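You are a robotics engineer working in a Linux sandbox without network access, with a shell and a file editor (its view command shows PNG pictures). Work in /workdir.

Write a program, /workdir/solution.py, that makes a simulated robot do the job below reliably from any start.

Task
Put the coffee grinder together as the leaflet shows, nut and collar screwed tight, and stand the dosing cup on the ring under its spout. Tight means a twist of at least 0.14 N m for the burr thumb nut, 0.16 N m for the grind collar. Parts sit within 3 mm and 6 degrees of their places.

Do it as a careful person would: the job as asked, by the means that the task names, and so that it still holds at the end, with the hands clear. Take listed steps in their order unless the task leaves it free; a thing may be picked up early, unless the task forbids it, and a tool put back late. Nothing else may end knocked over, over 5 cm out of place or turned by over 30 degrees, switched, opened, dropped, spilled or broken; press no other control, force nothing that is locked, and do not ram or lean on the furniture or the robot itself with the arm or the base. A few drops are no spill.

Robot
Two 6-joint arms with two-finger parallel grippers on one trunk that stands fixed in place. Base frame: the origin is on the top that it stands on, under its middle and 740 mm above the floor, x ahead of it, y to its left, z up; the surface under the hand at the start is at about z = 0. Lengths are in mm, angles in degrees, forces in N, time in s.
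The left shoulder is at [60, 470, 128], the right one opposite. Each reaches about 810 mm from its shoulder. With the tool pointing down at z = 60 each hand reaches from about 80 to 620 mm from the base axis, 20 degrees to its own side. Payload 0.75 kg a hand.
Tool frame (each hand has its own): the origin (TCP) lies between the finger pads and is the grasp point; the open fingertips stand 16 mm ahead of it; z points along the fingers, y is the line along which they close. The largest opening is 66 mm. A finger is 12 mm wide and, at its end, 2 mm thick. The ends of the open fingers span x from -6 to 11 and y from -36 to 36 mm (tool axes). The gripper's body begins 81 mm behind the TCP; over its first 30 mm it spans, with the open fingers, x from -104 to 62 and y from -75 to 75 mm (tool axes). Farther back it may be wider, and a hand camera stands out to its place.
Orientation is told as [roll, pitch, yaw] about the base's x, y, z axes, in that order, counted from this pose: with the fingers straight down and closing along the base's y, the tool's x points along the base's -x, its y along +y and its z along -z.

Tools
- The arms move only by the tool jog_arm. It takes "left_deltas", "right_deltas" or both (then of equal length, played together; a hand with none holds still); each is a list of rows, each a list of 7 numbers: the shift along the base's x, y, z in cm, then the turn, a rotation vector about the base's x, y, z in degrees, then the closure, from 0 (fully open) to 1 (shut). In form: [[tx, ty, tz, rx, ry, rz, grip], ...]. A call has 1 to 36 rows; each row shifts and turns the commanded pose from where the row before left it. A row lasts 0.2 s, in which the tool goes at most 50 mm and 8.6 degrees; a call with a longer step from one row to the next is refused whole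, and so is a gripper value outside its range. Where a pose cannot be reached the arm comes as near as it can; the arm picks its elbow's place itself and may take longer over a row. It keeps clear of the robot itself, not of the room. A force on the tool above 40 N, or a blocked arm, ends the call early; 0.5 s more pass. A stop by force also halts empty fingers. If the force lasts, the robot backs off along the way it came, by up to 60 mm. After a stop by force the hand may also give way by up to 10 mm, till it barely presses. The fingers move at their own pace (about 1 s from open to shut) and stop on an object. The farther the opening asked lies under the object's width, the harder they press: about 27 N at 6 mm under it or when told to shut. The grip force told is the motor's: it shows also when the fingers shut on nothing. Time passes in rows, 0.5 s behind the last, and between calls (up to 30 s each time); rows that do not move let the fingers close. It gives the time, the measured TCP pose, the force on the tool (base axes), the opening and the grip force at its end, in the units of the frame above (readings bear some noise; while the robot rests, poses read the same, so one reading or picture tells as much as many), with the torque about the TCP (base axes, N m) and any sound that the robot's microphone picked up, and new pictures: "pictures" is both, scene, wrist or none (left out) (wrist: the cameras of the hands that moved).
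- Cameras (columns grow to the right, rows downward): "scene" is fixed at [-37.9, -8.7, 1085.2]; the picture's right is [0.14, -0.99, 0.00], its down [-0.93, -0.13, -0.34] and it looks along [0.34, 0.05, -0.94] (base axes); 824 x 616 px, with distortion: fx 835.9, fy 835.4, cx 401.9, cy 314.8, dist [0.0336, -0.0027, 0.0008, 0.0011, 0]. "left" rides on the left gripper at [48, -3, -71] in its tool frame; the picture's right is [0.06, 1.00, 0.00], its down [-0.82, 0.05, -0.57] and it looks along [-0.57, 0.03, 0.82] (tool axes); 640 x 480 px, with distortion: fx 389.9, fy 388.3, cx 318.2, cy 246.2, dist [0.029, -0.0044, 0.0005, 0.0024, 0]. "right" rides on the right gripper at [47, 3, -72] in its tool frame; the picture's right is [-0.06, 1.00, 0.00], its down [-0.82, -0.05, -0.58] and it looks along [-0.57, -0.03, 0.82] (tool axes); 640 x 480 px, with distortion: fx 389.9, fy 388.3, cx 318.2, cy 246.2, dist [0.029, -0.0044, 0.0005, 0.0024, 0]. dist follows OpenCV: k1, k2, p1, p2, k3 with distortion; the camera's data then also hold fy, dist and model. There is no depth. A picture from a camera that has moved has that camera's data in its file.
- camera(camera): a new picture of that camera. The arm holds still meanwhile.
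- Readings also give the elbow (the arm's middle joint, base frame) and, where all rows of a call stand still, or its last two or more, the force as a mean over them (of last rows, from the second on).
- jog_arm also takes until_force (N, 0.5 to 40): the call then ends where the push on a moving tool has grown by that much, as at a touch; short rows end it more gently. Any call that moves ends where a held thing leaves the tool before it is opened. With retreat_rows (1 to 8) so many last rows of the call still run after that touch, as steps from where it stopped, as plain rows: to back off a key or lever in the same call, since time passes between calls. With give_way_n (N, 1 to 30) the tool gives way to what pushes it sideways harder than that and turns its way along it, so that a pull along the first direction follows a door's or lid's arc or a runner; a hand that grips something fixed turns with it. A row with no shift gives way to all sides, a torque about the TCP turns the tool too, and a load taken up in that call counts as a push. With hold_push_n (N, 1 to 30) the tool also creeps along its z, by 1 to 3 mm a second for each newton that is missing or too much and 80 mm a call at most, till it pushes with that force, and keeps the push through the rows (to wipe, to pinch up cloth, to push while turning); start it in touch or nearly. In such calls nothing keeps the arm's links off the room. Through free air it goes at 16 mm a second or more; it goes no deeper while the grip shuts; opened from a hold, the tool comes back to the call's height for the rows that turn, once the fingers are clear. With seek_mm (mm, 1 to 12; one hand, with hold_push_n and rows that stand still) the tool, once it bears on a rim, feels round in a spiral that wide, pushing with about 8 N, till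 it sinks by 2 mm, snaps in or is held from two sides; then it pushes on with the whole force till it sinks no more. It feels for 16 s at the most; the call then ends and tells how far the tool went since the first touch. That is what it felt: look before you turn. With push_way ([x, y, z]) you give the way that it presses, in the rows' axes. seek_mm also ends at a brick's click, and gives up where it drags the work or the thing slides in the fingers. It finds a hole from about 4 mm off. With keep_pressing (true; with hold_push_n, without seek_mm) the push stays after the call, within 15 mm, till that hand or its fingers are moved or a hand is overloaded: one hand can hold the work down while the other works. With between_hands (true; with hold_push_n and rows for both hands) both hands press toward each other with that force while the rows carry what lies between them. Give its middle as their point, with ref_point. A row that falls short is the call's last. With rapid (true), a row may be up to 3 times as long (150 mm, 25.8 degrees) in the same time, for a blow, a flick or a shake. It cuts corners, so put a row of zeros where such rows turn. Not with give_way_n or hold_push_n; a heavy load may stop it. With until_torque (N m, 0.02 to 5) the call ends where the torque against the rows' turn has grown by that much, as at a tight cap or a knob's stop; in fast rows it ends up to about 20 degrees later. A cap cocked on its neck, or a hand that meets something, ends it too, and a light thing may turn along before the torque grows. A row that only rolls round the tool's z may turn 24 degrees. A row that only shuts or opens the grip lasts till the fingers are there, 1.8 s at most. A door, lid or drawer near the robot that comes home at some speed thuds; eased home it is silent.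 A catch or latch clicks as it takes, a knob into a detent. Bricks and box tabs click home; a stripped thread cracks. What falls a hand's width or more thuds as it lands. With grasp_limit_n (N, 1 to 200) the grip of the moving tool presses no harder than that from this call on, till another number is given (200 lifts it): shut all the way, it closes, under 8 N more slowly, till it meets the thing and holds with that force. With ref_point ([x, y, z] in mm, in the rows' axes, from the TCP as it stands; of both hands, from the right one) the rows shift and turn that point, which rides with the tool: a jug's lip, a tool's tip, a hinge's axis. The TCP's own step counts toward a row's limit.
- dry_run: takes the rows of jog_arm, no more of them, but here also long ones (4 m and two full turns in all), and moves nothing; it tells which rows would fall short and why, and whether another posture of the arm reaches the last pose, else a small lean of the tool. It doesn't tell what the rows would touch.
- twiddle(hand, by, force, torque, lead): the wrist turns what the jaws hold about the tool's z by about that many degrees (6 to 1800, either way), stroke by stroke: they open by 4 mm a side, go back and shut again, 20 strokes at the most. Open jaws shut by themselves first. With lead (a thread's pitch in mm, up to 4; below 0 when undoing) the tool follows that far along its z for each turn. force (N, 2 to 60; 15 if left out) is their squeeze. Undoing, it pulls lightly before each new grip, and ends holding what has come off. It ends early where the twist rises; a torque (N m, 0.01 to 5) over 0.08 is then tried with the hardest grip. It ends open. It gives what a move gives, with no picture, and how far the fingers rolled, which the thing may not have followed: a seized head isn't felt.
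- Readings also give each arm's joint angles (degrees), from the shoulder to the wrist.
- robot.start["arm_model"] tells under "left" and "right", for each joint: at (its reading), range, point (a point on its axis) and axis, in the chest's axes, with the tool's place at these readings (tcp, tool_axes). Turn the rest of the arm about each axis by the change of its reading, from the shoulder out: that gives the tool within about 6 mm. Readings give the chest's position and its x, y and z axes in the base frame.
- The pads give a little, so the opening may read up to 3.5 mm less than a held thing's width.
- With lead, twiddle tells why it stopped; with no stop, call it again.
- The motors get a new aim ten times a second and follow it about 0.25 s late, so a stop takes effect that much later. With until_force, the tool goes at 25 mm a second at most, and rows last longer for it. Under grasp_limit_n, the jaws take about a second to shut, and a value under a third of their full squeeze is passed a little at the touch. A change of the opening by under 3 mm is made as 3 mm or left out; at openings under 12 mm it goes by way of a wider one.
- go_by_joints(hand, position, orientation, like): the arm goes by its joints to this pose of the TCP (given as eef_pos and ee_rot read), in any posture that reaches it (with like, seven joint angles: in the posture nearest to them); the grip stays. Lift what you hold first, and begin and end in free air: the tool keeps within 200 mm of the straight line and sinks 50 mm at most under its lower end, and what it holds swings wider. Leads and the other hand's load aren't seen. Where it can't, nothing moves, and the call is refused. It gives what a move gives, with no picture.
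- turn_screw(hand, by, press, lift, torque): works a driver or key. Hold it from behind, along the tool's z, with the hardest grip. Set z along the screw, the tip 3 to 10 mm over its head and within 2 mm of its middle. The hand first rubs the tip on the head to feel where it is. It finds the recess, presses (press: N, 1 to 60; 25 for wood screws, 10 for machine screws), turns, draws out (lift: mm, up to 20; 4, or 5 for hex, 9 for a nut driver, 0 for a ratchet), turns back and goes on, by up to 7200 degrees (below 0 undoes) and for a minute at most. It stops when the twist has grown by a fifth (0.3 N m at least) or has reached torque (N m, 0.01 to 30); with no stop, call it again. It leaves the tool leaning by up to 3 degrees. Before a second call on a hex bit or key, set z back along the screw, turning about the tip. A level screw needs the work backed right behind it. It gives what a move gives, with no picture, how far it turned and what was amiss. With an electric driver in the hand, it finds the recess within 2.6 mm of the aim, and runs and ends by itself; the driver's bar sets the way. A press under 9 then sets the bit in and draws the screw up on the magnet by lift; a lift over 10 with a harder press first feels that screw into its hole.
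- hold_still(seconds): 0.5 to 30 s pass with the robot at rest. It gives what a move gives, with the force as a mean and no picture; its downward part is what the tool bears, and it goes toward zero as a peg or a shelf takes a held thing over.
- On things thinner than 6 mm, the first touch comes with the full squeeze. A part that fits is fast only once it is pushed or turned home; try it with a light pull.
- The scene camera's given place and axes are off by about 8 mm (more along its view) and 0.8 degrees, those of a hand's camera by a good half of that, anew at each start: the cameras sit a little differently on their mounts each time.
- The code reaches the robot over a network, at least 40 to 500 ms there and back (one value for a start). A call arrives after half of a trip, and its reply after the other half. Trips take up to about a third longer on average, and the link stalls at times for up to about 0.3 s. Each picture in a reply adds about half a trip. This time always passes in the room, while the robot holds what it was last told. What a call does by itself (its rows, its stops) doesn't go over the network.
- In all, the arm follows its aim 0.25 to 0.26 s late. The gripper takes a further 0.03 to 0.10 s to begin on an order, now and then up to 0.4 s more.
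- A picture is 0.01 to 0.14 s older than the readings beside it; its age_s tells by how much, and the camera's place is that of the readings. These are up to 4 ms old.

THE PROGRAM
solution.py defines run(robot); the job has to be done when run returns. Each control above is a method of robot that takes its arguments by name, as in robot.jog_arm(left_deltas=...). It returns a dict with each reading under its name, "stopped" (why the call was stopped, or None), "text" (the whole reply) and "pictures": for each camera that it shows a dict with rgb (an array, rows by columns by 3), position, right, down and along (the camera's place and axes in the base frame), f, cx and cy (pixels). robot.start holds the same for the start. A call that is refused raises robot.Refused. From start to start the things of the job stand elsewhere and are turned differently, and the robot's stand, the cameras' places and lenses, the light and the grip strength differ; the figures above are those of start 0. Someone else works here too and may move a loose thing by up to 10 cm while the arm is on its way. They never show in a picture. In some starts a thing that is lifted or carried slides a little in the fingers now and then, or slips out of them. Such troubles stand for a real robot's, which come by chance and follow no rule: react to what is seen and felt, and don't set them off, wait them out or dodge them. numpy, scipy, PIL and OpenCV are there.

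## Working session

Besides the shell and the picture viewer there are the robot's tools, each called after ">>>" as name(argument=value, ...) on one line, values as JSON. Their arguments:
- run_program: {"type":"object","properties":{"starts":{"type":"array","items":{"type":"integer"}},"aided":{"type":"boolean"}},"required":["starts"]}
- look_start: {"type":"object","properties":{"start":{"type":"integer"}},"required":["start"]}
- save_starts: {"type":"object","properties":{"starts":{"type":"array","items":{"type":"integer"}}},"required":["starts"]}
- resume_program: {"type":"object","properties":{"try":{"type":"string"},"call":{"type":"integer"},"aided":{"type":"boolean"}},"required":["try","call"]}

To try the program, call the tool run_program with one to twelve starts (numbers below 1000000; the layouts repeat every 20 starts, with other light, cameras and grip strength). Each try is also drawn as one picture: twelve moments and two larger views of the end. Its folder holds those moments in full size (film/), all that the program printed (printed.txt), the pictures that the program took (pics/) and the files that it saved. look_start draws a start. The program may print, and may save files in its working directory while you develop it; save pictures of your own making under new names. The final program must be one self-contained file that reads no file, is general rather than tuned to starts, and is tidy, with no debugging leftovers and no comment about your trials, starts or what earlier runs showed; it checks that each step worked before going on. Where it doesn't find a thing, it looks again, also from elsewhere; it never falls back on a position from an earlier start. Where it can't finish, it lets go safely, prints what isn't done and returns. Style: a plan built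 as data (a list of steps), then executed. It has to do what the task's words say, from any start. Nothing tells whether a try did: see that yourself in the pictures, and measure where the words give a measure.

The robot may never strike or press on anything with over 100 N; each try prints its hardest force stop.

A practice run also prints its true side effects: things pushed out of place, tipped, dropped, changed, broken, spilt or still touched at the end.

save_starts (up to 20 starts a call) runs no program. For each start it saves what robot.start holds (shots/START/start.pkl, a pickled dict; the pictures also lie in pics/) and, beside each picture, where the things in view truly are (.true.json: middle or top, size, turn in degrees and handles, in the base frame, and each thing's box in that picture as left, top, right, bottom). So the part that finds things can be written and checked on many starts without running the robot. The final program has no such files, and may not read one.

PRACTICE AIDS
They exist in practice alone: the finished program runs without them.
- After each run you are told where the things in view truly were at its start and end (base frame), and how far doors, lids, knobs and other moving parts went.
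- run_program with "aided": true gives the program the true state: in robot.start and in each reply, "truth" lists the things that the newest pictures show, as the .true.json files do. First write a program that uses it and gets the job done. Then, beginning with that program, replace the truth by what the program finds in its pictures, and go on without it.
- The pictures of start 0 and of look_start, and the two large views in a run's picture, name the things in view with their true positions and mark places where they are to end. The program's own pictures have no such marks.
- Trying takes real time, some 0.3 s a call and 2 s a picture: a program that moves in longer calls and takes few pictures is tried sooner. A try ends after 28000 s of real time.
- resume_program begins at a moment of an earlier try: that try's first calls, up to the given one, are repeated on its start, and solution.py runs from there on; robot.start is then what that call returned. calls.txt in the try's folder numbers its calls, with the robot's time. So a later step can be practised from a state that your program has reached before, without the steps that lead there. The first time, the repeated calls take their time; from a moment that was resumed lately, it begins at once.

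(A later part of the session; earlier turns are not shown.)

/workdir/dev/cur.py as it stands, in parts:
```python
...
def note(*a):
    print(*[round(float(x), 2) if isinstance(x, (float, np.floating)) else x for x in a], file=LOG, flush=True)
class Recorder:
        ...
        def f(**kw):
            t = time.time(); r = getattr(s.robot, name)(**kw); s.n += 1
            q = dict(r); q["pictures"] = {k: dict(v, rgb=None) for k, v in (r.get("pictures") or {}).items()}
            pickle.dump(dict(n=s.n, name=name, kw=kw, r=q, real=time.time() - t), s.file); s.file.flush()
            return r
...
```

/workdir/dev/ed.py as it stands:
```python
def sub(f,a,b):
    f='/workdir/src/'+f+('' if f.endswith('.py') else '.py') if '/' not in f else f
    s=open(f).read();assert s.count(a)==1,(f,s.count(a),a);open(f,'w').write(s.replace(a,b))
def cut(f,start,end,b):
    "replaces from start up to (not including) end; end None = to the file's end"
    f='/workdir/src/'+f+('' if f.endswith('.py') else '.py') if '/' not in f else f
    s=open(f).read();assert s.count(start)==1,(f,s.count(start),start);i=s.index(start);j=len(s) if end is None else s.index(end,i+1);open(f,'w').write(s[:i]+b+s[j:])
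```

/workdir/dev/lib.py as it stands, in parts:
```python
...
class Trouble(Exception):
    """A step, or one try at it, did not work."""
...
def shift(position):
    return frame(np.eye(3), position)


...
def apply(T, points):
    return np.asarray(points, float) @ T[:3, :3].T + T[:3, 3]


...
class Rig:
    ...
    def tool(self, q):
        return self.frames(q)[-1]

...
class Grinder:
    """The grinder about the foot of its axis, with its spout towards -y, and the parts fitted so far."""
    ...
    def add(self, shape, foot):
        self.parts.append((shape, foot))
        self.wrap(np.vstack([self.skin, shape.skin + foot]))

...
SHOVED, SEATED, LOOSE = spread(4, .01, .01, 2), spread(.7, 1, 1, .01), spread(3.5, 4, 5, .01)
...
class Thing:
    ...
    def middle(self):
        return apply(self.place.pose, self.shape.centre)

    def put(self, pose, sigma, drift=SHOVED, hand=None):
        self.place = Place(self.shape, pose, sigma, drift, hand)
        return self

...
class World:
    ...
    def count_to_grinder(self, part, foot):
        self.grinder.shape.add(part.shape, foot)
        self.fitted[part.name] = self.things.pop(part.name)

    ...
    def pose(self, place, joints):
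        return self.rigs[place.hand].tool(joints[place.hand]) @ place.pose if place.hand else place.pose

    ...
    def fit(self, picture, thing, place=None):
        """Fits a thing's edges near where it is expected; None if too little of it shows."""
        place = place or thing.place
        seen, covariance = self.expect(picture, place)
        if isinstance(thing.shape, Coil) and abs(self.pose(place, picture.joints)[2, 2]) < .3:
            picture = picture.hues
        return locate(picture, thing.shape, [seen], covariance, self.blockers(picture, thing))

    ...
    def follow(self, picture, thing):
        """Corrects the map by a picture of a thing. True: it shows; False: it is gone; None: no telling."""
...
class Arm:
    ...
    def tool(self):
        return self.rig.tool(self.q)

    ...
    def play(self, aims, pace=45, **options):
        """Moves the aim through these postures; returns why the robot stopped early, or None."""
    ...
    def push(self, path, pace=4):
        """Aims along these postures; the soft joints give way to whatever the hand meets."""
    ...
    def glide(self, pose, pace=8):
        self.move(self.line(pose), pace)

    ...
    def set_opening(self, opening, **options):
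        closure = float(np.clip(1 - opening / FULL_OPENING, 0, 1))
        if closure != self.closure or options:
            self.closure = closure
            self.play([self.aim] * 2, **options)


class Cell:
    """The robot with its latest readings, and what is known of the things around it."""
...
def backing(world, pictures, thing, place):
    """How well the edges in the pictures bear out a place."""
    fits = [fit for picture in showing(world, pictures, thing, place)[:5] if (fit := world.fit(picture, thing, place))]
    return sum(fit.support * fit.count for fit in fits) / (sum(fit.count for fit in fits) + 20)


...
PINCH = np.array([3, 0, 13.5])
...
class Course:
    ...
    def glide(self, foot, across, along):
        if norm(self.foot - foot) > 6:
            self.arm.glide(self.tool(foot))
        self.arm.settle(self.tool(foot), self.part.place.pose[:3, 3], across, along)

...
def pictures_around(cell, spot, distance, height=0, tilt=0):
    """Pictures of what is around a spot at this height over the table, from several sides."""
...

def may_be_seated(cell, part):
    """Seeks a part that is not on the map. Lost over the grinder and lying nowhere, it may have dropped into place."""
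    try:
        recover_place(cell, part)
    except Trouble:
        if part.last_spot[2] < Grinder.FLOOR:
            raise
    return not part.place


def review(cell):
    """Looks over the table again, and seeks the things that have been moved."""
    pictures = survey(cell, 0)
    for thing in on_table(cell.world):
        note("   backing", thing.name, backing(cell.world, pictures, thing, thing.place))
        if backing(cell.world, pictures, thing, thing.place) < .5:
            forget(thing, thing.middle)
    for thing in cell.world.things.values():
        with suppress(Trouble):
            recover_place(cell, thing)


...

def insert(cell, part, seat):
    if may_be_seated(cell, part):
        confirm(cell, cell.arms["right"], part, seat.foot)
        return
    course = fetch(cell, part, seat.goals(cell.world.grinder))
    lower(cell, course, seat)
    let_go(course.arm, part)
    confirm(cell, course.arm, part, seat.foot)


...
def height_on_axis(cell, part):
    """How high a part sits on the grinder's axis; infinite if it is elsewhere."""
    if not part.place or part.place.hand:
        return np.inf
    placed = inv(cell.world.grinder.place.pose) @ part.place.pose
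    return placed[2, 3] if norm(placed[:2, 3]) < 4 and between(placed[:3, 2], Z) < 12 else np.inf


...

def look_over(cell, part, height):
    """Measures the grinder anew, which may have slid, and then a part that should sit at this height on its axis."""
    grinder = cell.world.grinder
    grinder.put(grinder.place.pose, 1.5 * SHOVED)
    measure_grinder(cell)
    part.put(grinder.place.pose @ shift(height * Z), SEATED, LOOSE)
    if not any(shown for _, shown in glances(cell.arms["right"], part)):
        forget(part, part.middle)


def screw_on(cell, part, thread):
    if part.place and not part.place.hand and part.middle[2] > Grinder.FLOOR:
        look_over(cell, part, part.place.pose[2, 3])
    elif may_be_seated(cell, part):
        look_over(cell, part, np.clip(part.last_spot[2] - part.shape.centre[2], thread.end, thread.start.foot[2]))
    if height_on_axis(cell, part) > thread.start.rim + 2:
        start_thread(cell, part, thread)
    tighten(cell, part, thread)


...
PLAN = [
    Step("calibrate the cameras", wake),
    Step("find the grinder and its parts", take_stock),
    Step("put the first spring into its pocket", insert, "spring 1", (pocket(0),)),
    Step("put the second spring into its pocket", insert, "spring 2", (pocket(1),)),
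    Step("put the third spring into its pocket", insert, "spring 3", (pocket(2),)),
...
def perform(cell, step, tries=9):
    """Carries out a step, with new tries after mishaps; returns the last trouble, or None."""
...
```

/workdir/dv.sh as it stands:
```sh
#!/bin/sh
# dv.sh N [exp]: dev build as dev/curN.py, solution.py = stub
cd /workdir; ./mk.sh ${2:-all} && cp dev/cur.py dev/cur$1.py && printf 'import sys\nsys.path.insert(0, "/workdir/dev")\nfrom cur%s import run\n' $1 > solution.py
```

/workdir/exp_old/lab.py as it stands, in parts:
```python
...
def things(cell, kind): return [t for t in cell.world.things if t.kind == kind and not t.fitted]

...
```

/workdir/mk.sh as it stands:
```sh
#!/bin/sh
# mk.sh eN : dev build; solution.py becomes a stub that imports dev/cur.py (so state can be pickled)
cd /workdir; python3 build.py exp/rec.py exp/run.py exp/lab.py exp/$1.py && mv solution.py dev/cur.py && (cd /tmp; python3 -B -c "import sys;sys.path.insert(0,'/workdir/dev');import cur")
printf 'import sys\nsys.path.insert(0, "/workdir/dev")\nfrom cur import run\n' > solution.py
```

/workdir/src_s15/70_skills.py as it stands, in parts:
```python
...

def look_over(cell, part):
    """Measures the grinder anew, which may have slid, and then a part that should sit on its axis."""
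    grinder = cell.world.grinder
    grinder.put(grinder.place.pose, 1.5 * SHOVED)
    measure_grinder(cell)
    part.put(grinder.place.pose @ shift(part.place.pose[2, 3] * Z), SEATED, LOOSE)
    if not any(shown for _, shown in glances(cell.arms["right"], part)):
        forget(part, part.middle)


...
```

```bash
cd /workdir; for s in 480 489 493 508; do echo "## $s"; sed -n '/STAGED cup/,$p' runs/077_start$s/log.txt | grep "TROUBLE\|FORGET\|FOUND\|STOP\|retaken\|cup seen\|grasp\|grip\|held" | cut -c1-170; done
cat > /tmp/e3.py <<'EOF'
import sys;sys.path.insert(0,'/workdir/dev')
from ed import sub,cut
cut('70_skills','def may_be_seated','def review(cell):','')
sub('70_skills','''def insert(cell, part, seat):
    if may_be_seated(cell, part):
''','''def found_seated(cell, part, foot):
    """Looks whether a part that was lost over the grinder has dropped into its place, and if so maps it there."""
    if part.place or part.last_spot[2] < Grinder.FLOOR:
        return False
    world, grinder = cell.world, cell.world.grinder
    pictures = pictures_around(cell, grinder.place.pose[:3, 3], 190, foot[2] + part.shape.centre[2], 25)
    part.put(grinder.place.pose @ shift(foot), SEATED, LOOSE)
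    for picture in pictures:
        world.follow(picture, grinder)
    part.put(grinder.place.pose @ shift(foot), SEATED, LOOSE)
    note("  SEATED?", part.name, len(pictures), backing(world, pictures, part, part.place), [f and (round(f.support, 2), f.count) for f in (world.fit(p, part) for p in pictures)])
    if backing(world, pictures, part, part.place) < .56:
        part.place = None
    return bool(part.place)


def insert(cell, part, seat):
    if found_seated(cell, part, seat.foot):
''')
sub('70_skills','''def look_over(cell, part, height):
    """Measures the grinder anew, which may have slid, and then a part that should sit at this height on its axis."""
''','''def look_over(cell, part):
    """Measures the grinder anew, which may have slid, and then a part that should sit on its axis."""
''')
sub('70_skills','shift(height * Z), SEATED, LOOSE)\n    if not any','shift(part.place.pose[2, 3] * Z), SEATED, LOOSE)\n    if not any')
cut('70_skills','def screw_on(','    if height_on_axis(cell, part) > thread.start.rim + 2','''def screw_on(cell, part, thread):
    foot = np.clip(part.last_spot[2] - part.shape.centre[2], thread.end, thread.start.foot[2]) * Z
    if found_seated(cell, part, foot) or part.place and not part.place.hand and part.middle[2] > Grinder.FLOOR:
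        look_over(cell, part)
''')
EOF
python3 /tmp/e3.py; cat > exp/seated.py <<'EOF'
# test harness: looks at each empty seat, then lets the part go into it; no tightening
STAGED=set()
def slip(cell,arm,part):
    STAGED.add(part.name);arm.push([arm.q]);arm.set_opening(part.width+7);arm.play([arm.aim]*5);arm.glide(arm.tool@shift(-32*Z));arm.set_opening(0)
    note('STAGED',part.name);raise Trouble('staged slip')
_enter,_let_go=enter,let_go
def enter(cell,course,seat):
    _enter(cell,course,seat)
    if course.part.name in {'spring 3','cone burr','ring burr'}-STAGED:slip(cell,course.arm,course.part)
def let_go(arm,part,pressing=True):
    if part.name in {'thumb nut','collar'}-STAGED and apply(arm.tool,PINCH)[2]>150:slip(arm.cell,arm,part)
    _let_go(arm,part,pressing)
def tighten(cell,part,thread):
    note('WOULD TIGHTEN',height_on_axis(cell,part));cell.world.count_to_grinder(part,height_on_axis(cell,part)*Z)
def go(rec):
    cell=Cell(rec)
    for k,st in enumerate(PLAN[:10]):
        if k>=4:
            part=cell.world.things[st.part];d=st.details[0];keep_=part.place,part.last_spot
            part.place,part.last_spot=None,200*Z;note('EMPTY')
            if found_seated(cell,part,(d.foot if st.skill is insert else d.start.foot)+4*Z*(k==9)):note('FALSE POSITIVE')
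            part.place,part.last_spot=keep_
        if k<9 and (t:=perform(cell,st,3)):print('failed',st.task,t);break
EOF
./dv.sh 70 seated
```

```text
## 480
TROUBLE staged slip 
  FORGET cup [165.79 -47.41 101.12]
  FOUND cup [192.45 -45.68  31.23] [0.01 0.   1.  ] T: inG true [   1.5 -114.2   39. ] est [   0.5 -112.6   31. ] tilt 0 yaw 110.0
  retaken 52.1 T: inG true [  -0.5 -114.1   39. ] est [   0.5 -112.6   31. ] tilt 0 yaw 111.0
  cup seen True [-0.54 -3.73  0.11] T: inG true [ -0.6 -97.1  39. ] est [ -0.6 -97.   39.3] tilt 0 yaw 111.0
  cup seen True [-0.55 -3.83  0.12] T: inG true [ -0.6 -97.1  39. ] est [ -0.7 -97.   39.3] tilt 0 yaw 111.0
  cup seen True [-0.5  -3.97  0.32] T: inG true [ -0.6 -97.1  39. ] est [ -0.6 -97.1  39.5] tilt 0 yaw 111.0
TROUBLE the cup does not stand in the middle of the ring 
  retaken 51.8 T: inG true [  0.4 -96.1  39. ] est [ -0.6 -97.1  39.5] tilt 0 yaw 111.0
  cup seen True [1.43 0.38 0.29] T: inG true [  1.6 -92.2  39. ] est [  1.5 -92.8  39.4] tilt 0 yaw 111.0
  cup seen True [1.61 0.27 0.28] T: inG true [  1.6 -92.2  39. ] est [  1.6 -92.9  39.4] tilt 0 yaw 111.0
  cup seen True [1.54 0.4  0.41] T: inG true [  1.6 -92.2  39. ] est [  1.5 -92.7  39.6] tilt 0 yaw 111.0
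## 489
TROUBLE staged slip 
  FORGET cup [342.2  -38.54 107.28]
TROUBLE the cup is nowhere to be seen 
TROUBLE the cup is nowhere to be seen 
TROUBLE the cup is nowhere to be seen 
TROUBLE the cup is nowhere to be seen 
TROUBLE the cup is nowhere to be seen 
  FOUND cup [317.87 -26.04  38.91] [-0.01 -0.    1.  ] T: inG true [ -11.  -104.5   39. ] est [ -11.5 -104.6   38.9] tilt 0 yaw -17.0
  retaken 51.8 T: inG true [ -11.  -104.5   39. ] est [ -11.5 -104.6   38.9] tilt 0 yaw -17.0
  cup seen True [-0.58  0.74 -0.11] T: inG true [ -0.4 -93.1  39. ] est [ -0.6 -92.4  39. ] tilt 0 yaw -17.0
  cup seen True [-0.86  0.15 -0.02] T: inG true [ -0.4 -93.1  39. ] est [ -0.7 -92.9  39.1] tilt 0 yaw -17.0
  cup seen True [-1.24 -0.25  0.01] T: inG true [ -0.4 -93.1  39. ] est [ -1.  -93.3  39.2] tilt 0 yaw -17.0
## 493
TROUBLE staged slip 
  FORGET cup [571.72 -99.25  82.54]
  FOUND cup [567.3 -46.7  29.4] [-0.  0.  1.] T: inG true [  -7.5 -101.9   39. ] est [   0.5 -101.9   29.5] tilt 0 yaw 78.0
  retaken 52.5 T: inG true [  -5.9 -103.5   39. ] est [   0.5 -101.9   29.5] tilt 0 yaw 78.0
  cup seen True [-0.61  3.25 -0.01] T: inG true [ -7.1 -93.4  39. ] est [ -0.7 -90.   39.1] tilt 0 yaw 77.0
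  cup seen True [-2.92  2.51 -0.  ] T: inG true [ -7.1 -93.4  39. ] est [ -3.  -90.8  39.1] tilt 0 yaw 77.0
  cup seen True [-5.5   0.55  0.  ] T: inG true [ -7.1 -93.4  39. ] est [ -5.5 -92.7  39.2] tilt 0 yaw 77.0
TROUBLE the cup does not stand in the middle of the ring 
  retaken 52.3 T: inG true [ -6.8 -94.4  39. ] est [ -5.5 -92.7  39.2] tilt 0 yaw 77.0
  cup seen True [-0.92 -3.26  0.26] T: inG true [ -1.5 -94.7  39. ] est [ -0.9 -96.5  39.4] tilt 0 yaw 77.0
  cup seen True [-2.29 -2.78  0.37] T: inG true [ -1.5 -94.7  39. ] est [ -2.1 -96.   39.5] tilt 0 yaw 77.0
  cup seen True [-2.77 -2.92  0.36] T: inG true [ -1.5 -94.7  39. ] est [ -2.5 -96.1  39.5] tilt 0 yaw 77.0
TROUBLE the cup does not stand in the middle of the ring 
  retaken 52.5 T: inG true [ -1.1 -95.7  39. ] est [ -2.5 -96.1  39.5] tilt 0 yaw 77.0
  cup seen True [ 1.03 -0.69  0.38] T: inG true [  1.4 -93.8  39. ] est [  1.1 -93.9  39.5] tilt 0 yaw 76.0
  cup seen True [ 1.11 -0.69  0.54] T: inG true [  1.4 -93.8  39. ] est [  1.2 -93.9  39.7] tilt 0 yaw 76.0
  cup seen True [ 1.09 -0.79  0.58] T: inG true [  1.4 -93.8  39. ] est [  1.2 -94.   39.7] tilt 0 yaw 76.0
## 508
TROUBLE staged slip 
  FORGET cup [173.71 116.87 108.77]
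  FOUND cup [199.44 124.49  31.12] [0.01 0.   1.  ] T: inG true [  12.  -104.1   39. ] est [  12.9 -102.8   30.8] tilt 0 yaw 61.0
  retaken 53.0 T: inG true [  12.9 -102.9   39. ] est [  12.9 -102.8   30.8] tilt 0 yaw 61.0
  cup seen True [-0.34 -0.63 -0.19] T: inG true [ -1.8 -93.1  39. ] est [ -0.3 -93.8  39. ] tilt 0 yaw 61.0
  cup seen True [-0.33 -0.58 -0.23] T: inG true [ -1.8 -93.1  39. ] est [ -0.4 -93.6  38.9] tilt 0 yaw 61.0
  cup seen True [-0.09 -0.99 -0.25] T: inG true [ -1.8 -93.1  39. ] est [ -0.2 -93.9  38.9] tilt 0 yaw 61.0
```

>>> run_program(starts=[476,495,507,497], aided=true)

```text
start 476: the program ran to its end; ended at 1166 s after 515 calls; force stops 0; side effects: none; picture: runs/078_start476/film.png
truly, at the start (base frame, mm): coffee grinder middle [219.0, 111.0, 85.0], turned -18.0 degrees; burr spring middle [400.0, -85.0, 13.0], turned 1.0 degrees; burr spring middle [385.0, 198.0, 13.0], turned -22.0 degrees; burr spring middle [493.0, 114.0, 13.0], turned -2.0 degrees; cone burr middle [243.0, -110.0, 17.0], turned -8.0 degrees; ring burr middle [394.0, 362.0, 15.0], turned 177.0 degrees; hopper lid middle [633.0, -78.0, 14.0], turned 100.0 degrees; dosing cup middle [419.0, -151.0, 29.0], turned 102.0 degrees; burr thumb nut middle [453.0, 14.0, 8.0], turned 44.0 degrees; grind collar middle [395.0, -283.0, 26.0], turned 30.0 degrees; spring block middle [420.0, 225.0, 8.0], turned -90.0 degrees
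truly, at the end (base frame, mm): coffee grinder middle [219.0, 111.0, 85.0], turned -18.0 degrees; burr spring middle [204.0, 133.0, 146.0], turned -64.0 degrees; cone burr middle [243.0, -110.0, 17.0], turned -8.0 degrees; ring burr middle [394.0, 362.0, 15.0], turned 177.0 degrees; bean hopper middle [120.0, -278.0, 34.0], turned -48.0 degrees; hopper lid middle [633.0, -78.0, 14.0], turned 100.0 degrees; dosing cup middle [419.0, -151.0, 29.0], turned 102.0 degrees; burr thumb nut middle [367.0, -5.0, 8.0], turned 44.0 degrees; grind collar middle [395.0, -283.0, 26.0], turned 30.0 degrees; spring block middle [420.0, 225.0, 8.0], turned -90.0 degrees; grinder leaflet middle [584.0, 385.0, 133.0], turned -97.0 degrees
failed put the third spring into its pocket the spring 3 is nowhere to be seen

start 495: the program ran to its end; ended at 941 s after 414 calls; force stops 0; side effects: none; picture: runs/078_start495/film.png
truly, at the start (base frame, mm): coffee grinder middle [241.0, -151.0, 85.0], turned -75.0 degrees; burr spring middle [314.0, 224.0, 13.0], turned -35.0 degrees; burr spring middle [342.0, 125.0, 13.0], turned 92.0 degrees; burr spring middle [357.0, 284.0, 13.0], turned -156.0 degrees; cone burr middle [170.0, 169.0, 17.0], turned 113.0 degrees; ring burr middle [458.0, 37.0, 15.0], turned -68.0 degrees; bean hopper middle [462.0, -235.0, 34.0], turned 96.0 degrees; hopper lid middle [230.0, -304.0, 14.0], turned -173.0 degrees; dosing cup middle [427.0, -135.0, 29.0], turned -180.0 degrees; burr thumb nut middle [351.0, 1.0, 8.0], turned 79.0 degrees; grind collar middle [335.0, -365.0, 26.0], turned -19.0 degrees; spring block middle [420.0, 175.0, 8.0], turned -90.0 degrees; grinder leaflet middle [579.0, 310.0, 133.0], turned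 -91.0 degrees
truly, at the end (base frame, mm): coffee grinder middle [241.0, -151.0, 85.0], turned -75.0 degrees; burr spring middle [262.0, -167.0, 146.0], turned -16.0 degrees; burr spring middle [292.0, -138.0, 146.0], turned 167.0 degrees; burr spring middle [252.0, -127.0, 146.0], turned -111.0 degrees; cone burr middle [170.0, 169.0, 17.0], turned 113.0 degrees; ring burr middle [458.0, 37.0, 15.0], turned -68.0 degrees; bean hopper middle [462.0, -235.0, 34.0], turned 96.0 degrees; hopper lid middle [230.0, -304.0, 14.0], turned -173.0 degrees; dosing cup middle [427.0, -135.0, 29.0], turned -180.0 degrees; burr thumb nut middle [351.0, 1.0, 8.0], turned 79.0 degrees; grind collar middle [335.0, -365.0, 26.0], turned -19.0 degrees; grinder leaflet middle [579.0, 310.0, 133.0], turned -91.0 degrees; spring block middle [420.0, 175.0, 8.0], turned -90.0 degrees
failed put the third spring into its pocket the spring 3 is nowhere to be seen

start 507: the program ran to its end; ended at 845 s after 393 calls; force stops 0; side effects: none; picture: runs/078_start507/film.png
truly, at the start (base frame, mm): coffee grinder middle [236.0, 122.0, 85.0], turned -83.0 degrees; burr spring middle [351.0, 1.0, 13.0], turned 18.0 degrees; burr spring middle [263.0, 412.0, 13.0], turned -123.0 degrees; burr spring middle [74.0, 186.0, 13.0], turned 146.0 degrees; cone burr middle [403.0, 187.0, 17.0], turned -165.0 degrees; ring burr middle [255.0, 509.0, 15.0], turned 93.0 degrees; bean hopper middle [296.0, -283.0, 34.0], turned -1.0 degrees; hopper lid middle [390.0, -142.0, 14.0], turned 74.0 degrees; dosing cup middle [459.0, 21.0, 29.0], turned 126.0 degrees; burr thumb nut middle [232.0, 295.0, 8.0], turned 71.0 degrees; grind collar middle [274.0, -130.0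, 26.0], turned -81.0 degrees; spring block middle [320.0, 325.0, 8.0], turned -90.0 degrees; grinder leaflet middle [555.0, 370.0, 133.0], turned -91.0 degrees
truly, at the end (base frame, mm): coffee grinder middle [236.0, 122.0, 85.0], turned -83.0 degrees; burr spring middle [255.0, 103.0, 146.0], turned 127.0 degrees; cone burr middle [403.0, 187.0, 17.0], turned -165.0 degrees; ring burr middle [255.0, 509.0, 15.0], turned 93.0 degrees; bean hopper middle [296.0, -283.0, 34.0], turned -1.0 degrees; hopper lid middle [390.0, -142.0, 14.0], turned 74.0 degrees; dosing cup middle [459.0, 21.0, 29.0], turned 126.0 degrees; burr thumb nut middle [232.0, 295.0, 8.0], turned 71.0 degrees; grind collar middle [274.0, -130.0, 26.0], turned -81.0 degrees; spring block middle [320.0, 325.0, 8.0], turned -90.0 degrees; grinder leaflet middle [555.0, 370.0, 133.0], turned -91.0 degrees
failed put the third spring into its pocket the spring 3 is nowhere to be seen

start 497: the program ran to its end; ended at 1501 s after 722 calls; force stops 0; side effects: none; picture: runs/078_start497/film.png
truly, at the start (base frame, mm): coffee grinder middle [433.0, -40.0, 85.0], turned 12.0 degrees; burr spring middle [357.0, 222.0, 13.0], turned 0.0 degrees; burr spring middle [466.0, 166.0, 13.0], turned -117.0 degrees; burr spring middle [264.0, 103.0, 13.0], turned 127.0 degrees; cone burr middle [388.0, 332.0, 17.0], turned 73.0 degrees; ring burr middle [252.0, 418.0, 15.0], turned 48.0 degrees; bean hopper middle [366.0, -218.0, 34.0], turned -133.0 degrees; hopper lid middle [253.0, -57.0, 14.0], turned 5.0 degrees; dosing cup middle [603.0, -169.0, 29.0], turned -115.0 degrees; burr thumb nut middle [311.0, 198.0, 8.0], turned 145.0 degrees; grind collar middle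 [373.0, -345.0, 26.0], turned -94.0 degrees; spring block middle [420.0, 225.0, 8.0], turned -90.0 degrees
truly, at the end (base frame, mm): coffee grinder middle [433.0, -40.0, 85.0], turned 12.0 degrees; ring burr middle [428.0, -13.0, 154.0], turned -119.0 degrees; bean hopper middle [290.0, -172.0, 34.0], turned -132.0 degrees; hopper lid middle [253.0, -57.0, 14.0], turned 5.0 degrees; dosing cup middle [603.0, -169.0, 29.0], turned -115.0 degrees; burr thumb nut middle [428.0, -13.0, 176.0], turned -7.0 degrees; grind collar middle [428.0, -13.0, 167.0], turned 150.0 degrees; spring block middle [420.0, 225.0, 8.0], turned -90.0 degrees
```

```bash
cd /workdir && cp dev/final_g.py solution.py && grep -h "EMPTY\|SEATED?\|FALSE\|STAGED\|TROUBLE\|WOULD" runs/078_*/log.txt | cut -c1-200 | head -120
```

```text
TROUBLE things have been moved near the spring 1 
EMPTY
  SEATED? spring 3 3 0.16 [(np.float64(0.21), 39), (np.float64(0.35), 15), (np.float64(0.1), 22)]
STAGED spring 3
TROUBLE staged slip 
  SEATED? spring 3 3 0.51 [(np.float64(0.68), 30), None, (np.float64(0.69), 28)]
TROUBLE the spring 3 is nowhere to be seen 
  SEATED? spring 3 3 0.55 [(np.float64(0.78), 30), None, (np.float64(0.69), 28)]
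TROUBLE the spring 3 is nowhere to be seen 
EMPTY
  SEATED? spring 3 3 0.31 [(np.float64(0.4), 27), (np.float64(0.31), 56), (np.float64(0.45), 24)]
STAGED spring 3
TROUBLE staged slip 
  SEATED? spring 3 3 0.56 [(np.float64(0.73), 32), (np.float64(0.59), 56), (np.float64(0.64), 48)]
TROUBLE the spring 3 is nowhere to be seen 
  SEATED? spring 3 3 0.54 [(np.float64(0.69), 31), (np.float64(0.56), 54), (np.float64(0.64), 48)]
TROUBLE the spring 3 is nowhere to be seen 
EMPTY
  SEATED? spring 3 6 0.26 [(np.float64(0.2), 56), (np.float64(0.27), 37), None, None, (np.float64(0.31), 39), (np.float64(0.34), 38)]
STAGED spring 3
TROUBLE staged slip 
  SEATED? spring 3 6 0.55 [(np.float64(0.63), 36), (np.float64(0.6), 35), None, None, (np.float64(0.67), 36), (np.float64(0.64), 48)]
TROUBLE the spring 3 is nowhere to be seen 
  SEATED? spring 3 6 0.56 [(np.float64(0.61), 37), (np.float64(0.61), 38), None, None, (np.float64(0.68), 37), (np.float64(0.67), 49)]
EMPTY
  SEATED? cone burr 6 0.38 [(np.float64(0.57), 41), (np.float64(0.39), 50), (np.float64(0.57), 61), (np.float64(0.28), 52), (np.float64(0.37), 51), (np.float64(0.4), 49)]
STAGED cone burr
TROUBLE staged slip 
  SEATED? cone burr 6 0.68 [(np.float64(0.65), 62), (np.float64(0.65), 64), (np.float64(0.73), 69), (np.float64(0.77), 66), (np.float64(0.74), 65), (np.float64(0.71), 68)]
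EMPTY
  SEATED? thumb nut 6 0.23 [(np.float64(0.32), 88), (np.float64(0.21), 88), (np.float64(0.23), 89), (np.float64(0.27), 88), (np.float64(0.37), 89), (np.float64(0.12), 88)]
STAGED thumb nut
TROUBLE staged slip 
  SEATED? thumb nut 6 0.76 [(np.float64(0.77), 88), (np.float64(0.77), 88), (np.float64(0.79), 88), (np.float64(0.79), 88), (np.float64(0.81), 88), (np.float64(0.8), 88)]
WOULD TIGHTEN 168.07
EMPTY
  SEATED? ring burr 6 0.32 [(np.float64(0.4), 107), (np.float64(0.37), 108), (np.float64(0.29), 110), (np.float64(0.27), 112), (np.float64(0.42), 112), (np.float64(0.3), 108)]
STAGED ring burr
TROUBLE staged slip 
  SEATED? ring burr 6 0.8 [(np.float64(0.81), 111), (np.float64(0.8), 111), (np.float64(0.81), 112), (np.float64(0.83), 112), (np.float64(0.85), 111), (np.float64(0.85), 113)]
EMPTY
  SEATED? collar 6 0.22 [(np.float64(0.28), 237), (np.float64(0.25), 235), (np.float64(0.22), 237), (np.float64(0.17), 234), (np.float64(0.29), 235), (np.float64(0.21), 238)]
TROUBLE things have been moved near the collar 
STAGED collar
TROUBLE staged slip 
  SEATED? collar 6 0.72 [(np.float64(0.68), 234), (np.float64(0.71), 235), (np.float64(0.72), 234), (np.float64(0.75), 235), (np.float64(0.76), 234), (np.float64(0.73), 236)]
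WOULD TIGHTEN 141.29
EMPTY
  SEATED? hopper 6 0.17 [(np.float64(0.17), 168), (np.float64(0.09), 142), (np.float64(0.05), 144), (np.float64(0.09), 154), (np.float64(0.3), 161), (np.float64(0.32), 142)]
EMPTY
  SEATED? spring 3 3 0.3 [None, (np.float64(0.79), 17), (np.float64(0.26), 56)]
STAGED spring 3
TROUBLE staged slip 
  SEATED? spring 3 3 0.43 [None, (np.float64(0.47), 43), (np.float64(0.6), 38)]
TROUBLE the spring 3 is nowhere to be seen 
  SEATED? spring 3 3 0.51 [None, (np.float64(0.58), 39), (np.float64(0.75), 30)]
TROUBLE the spring 3 is nowhere to be seen 
```

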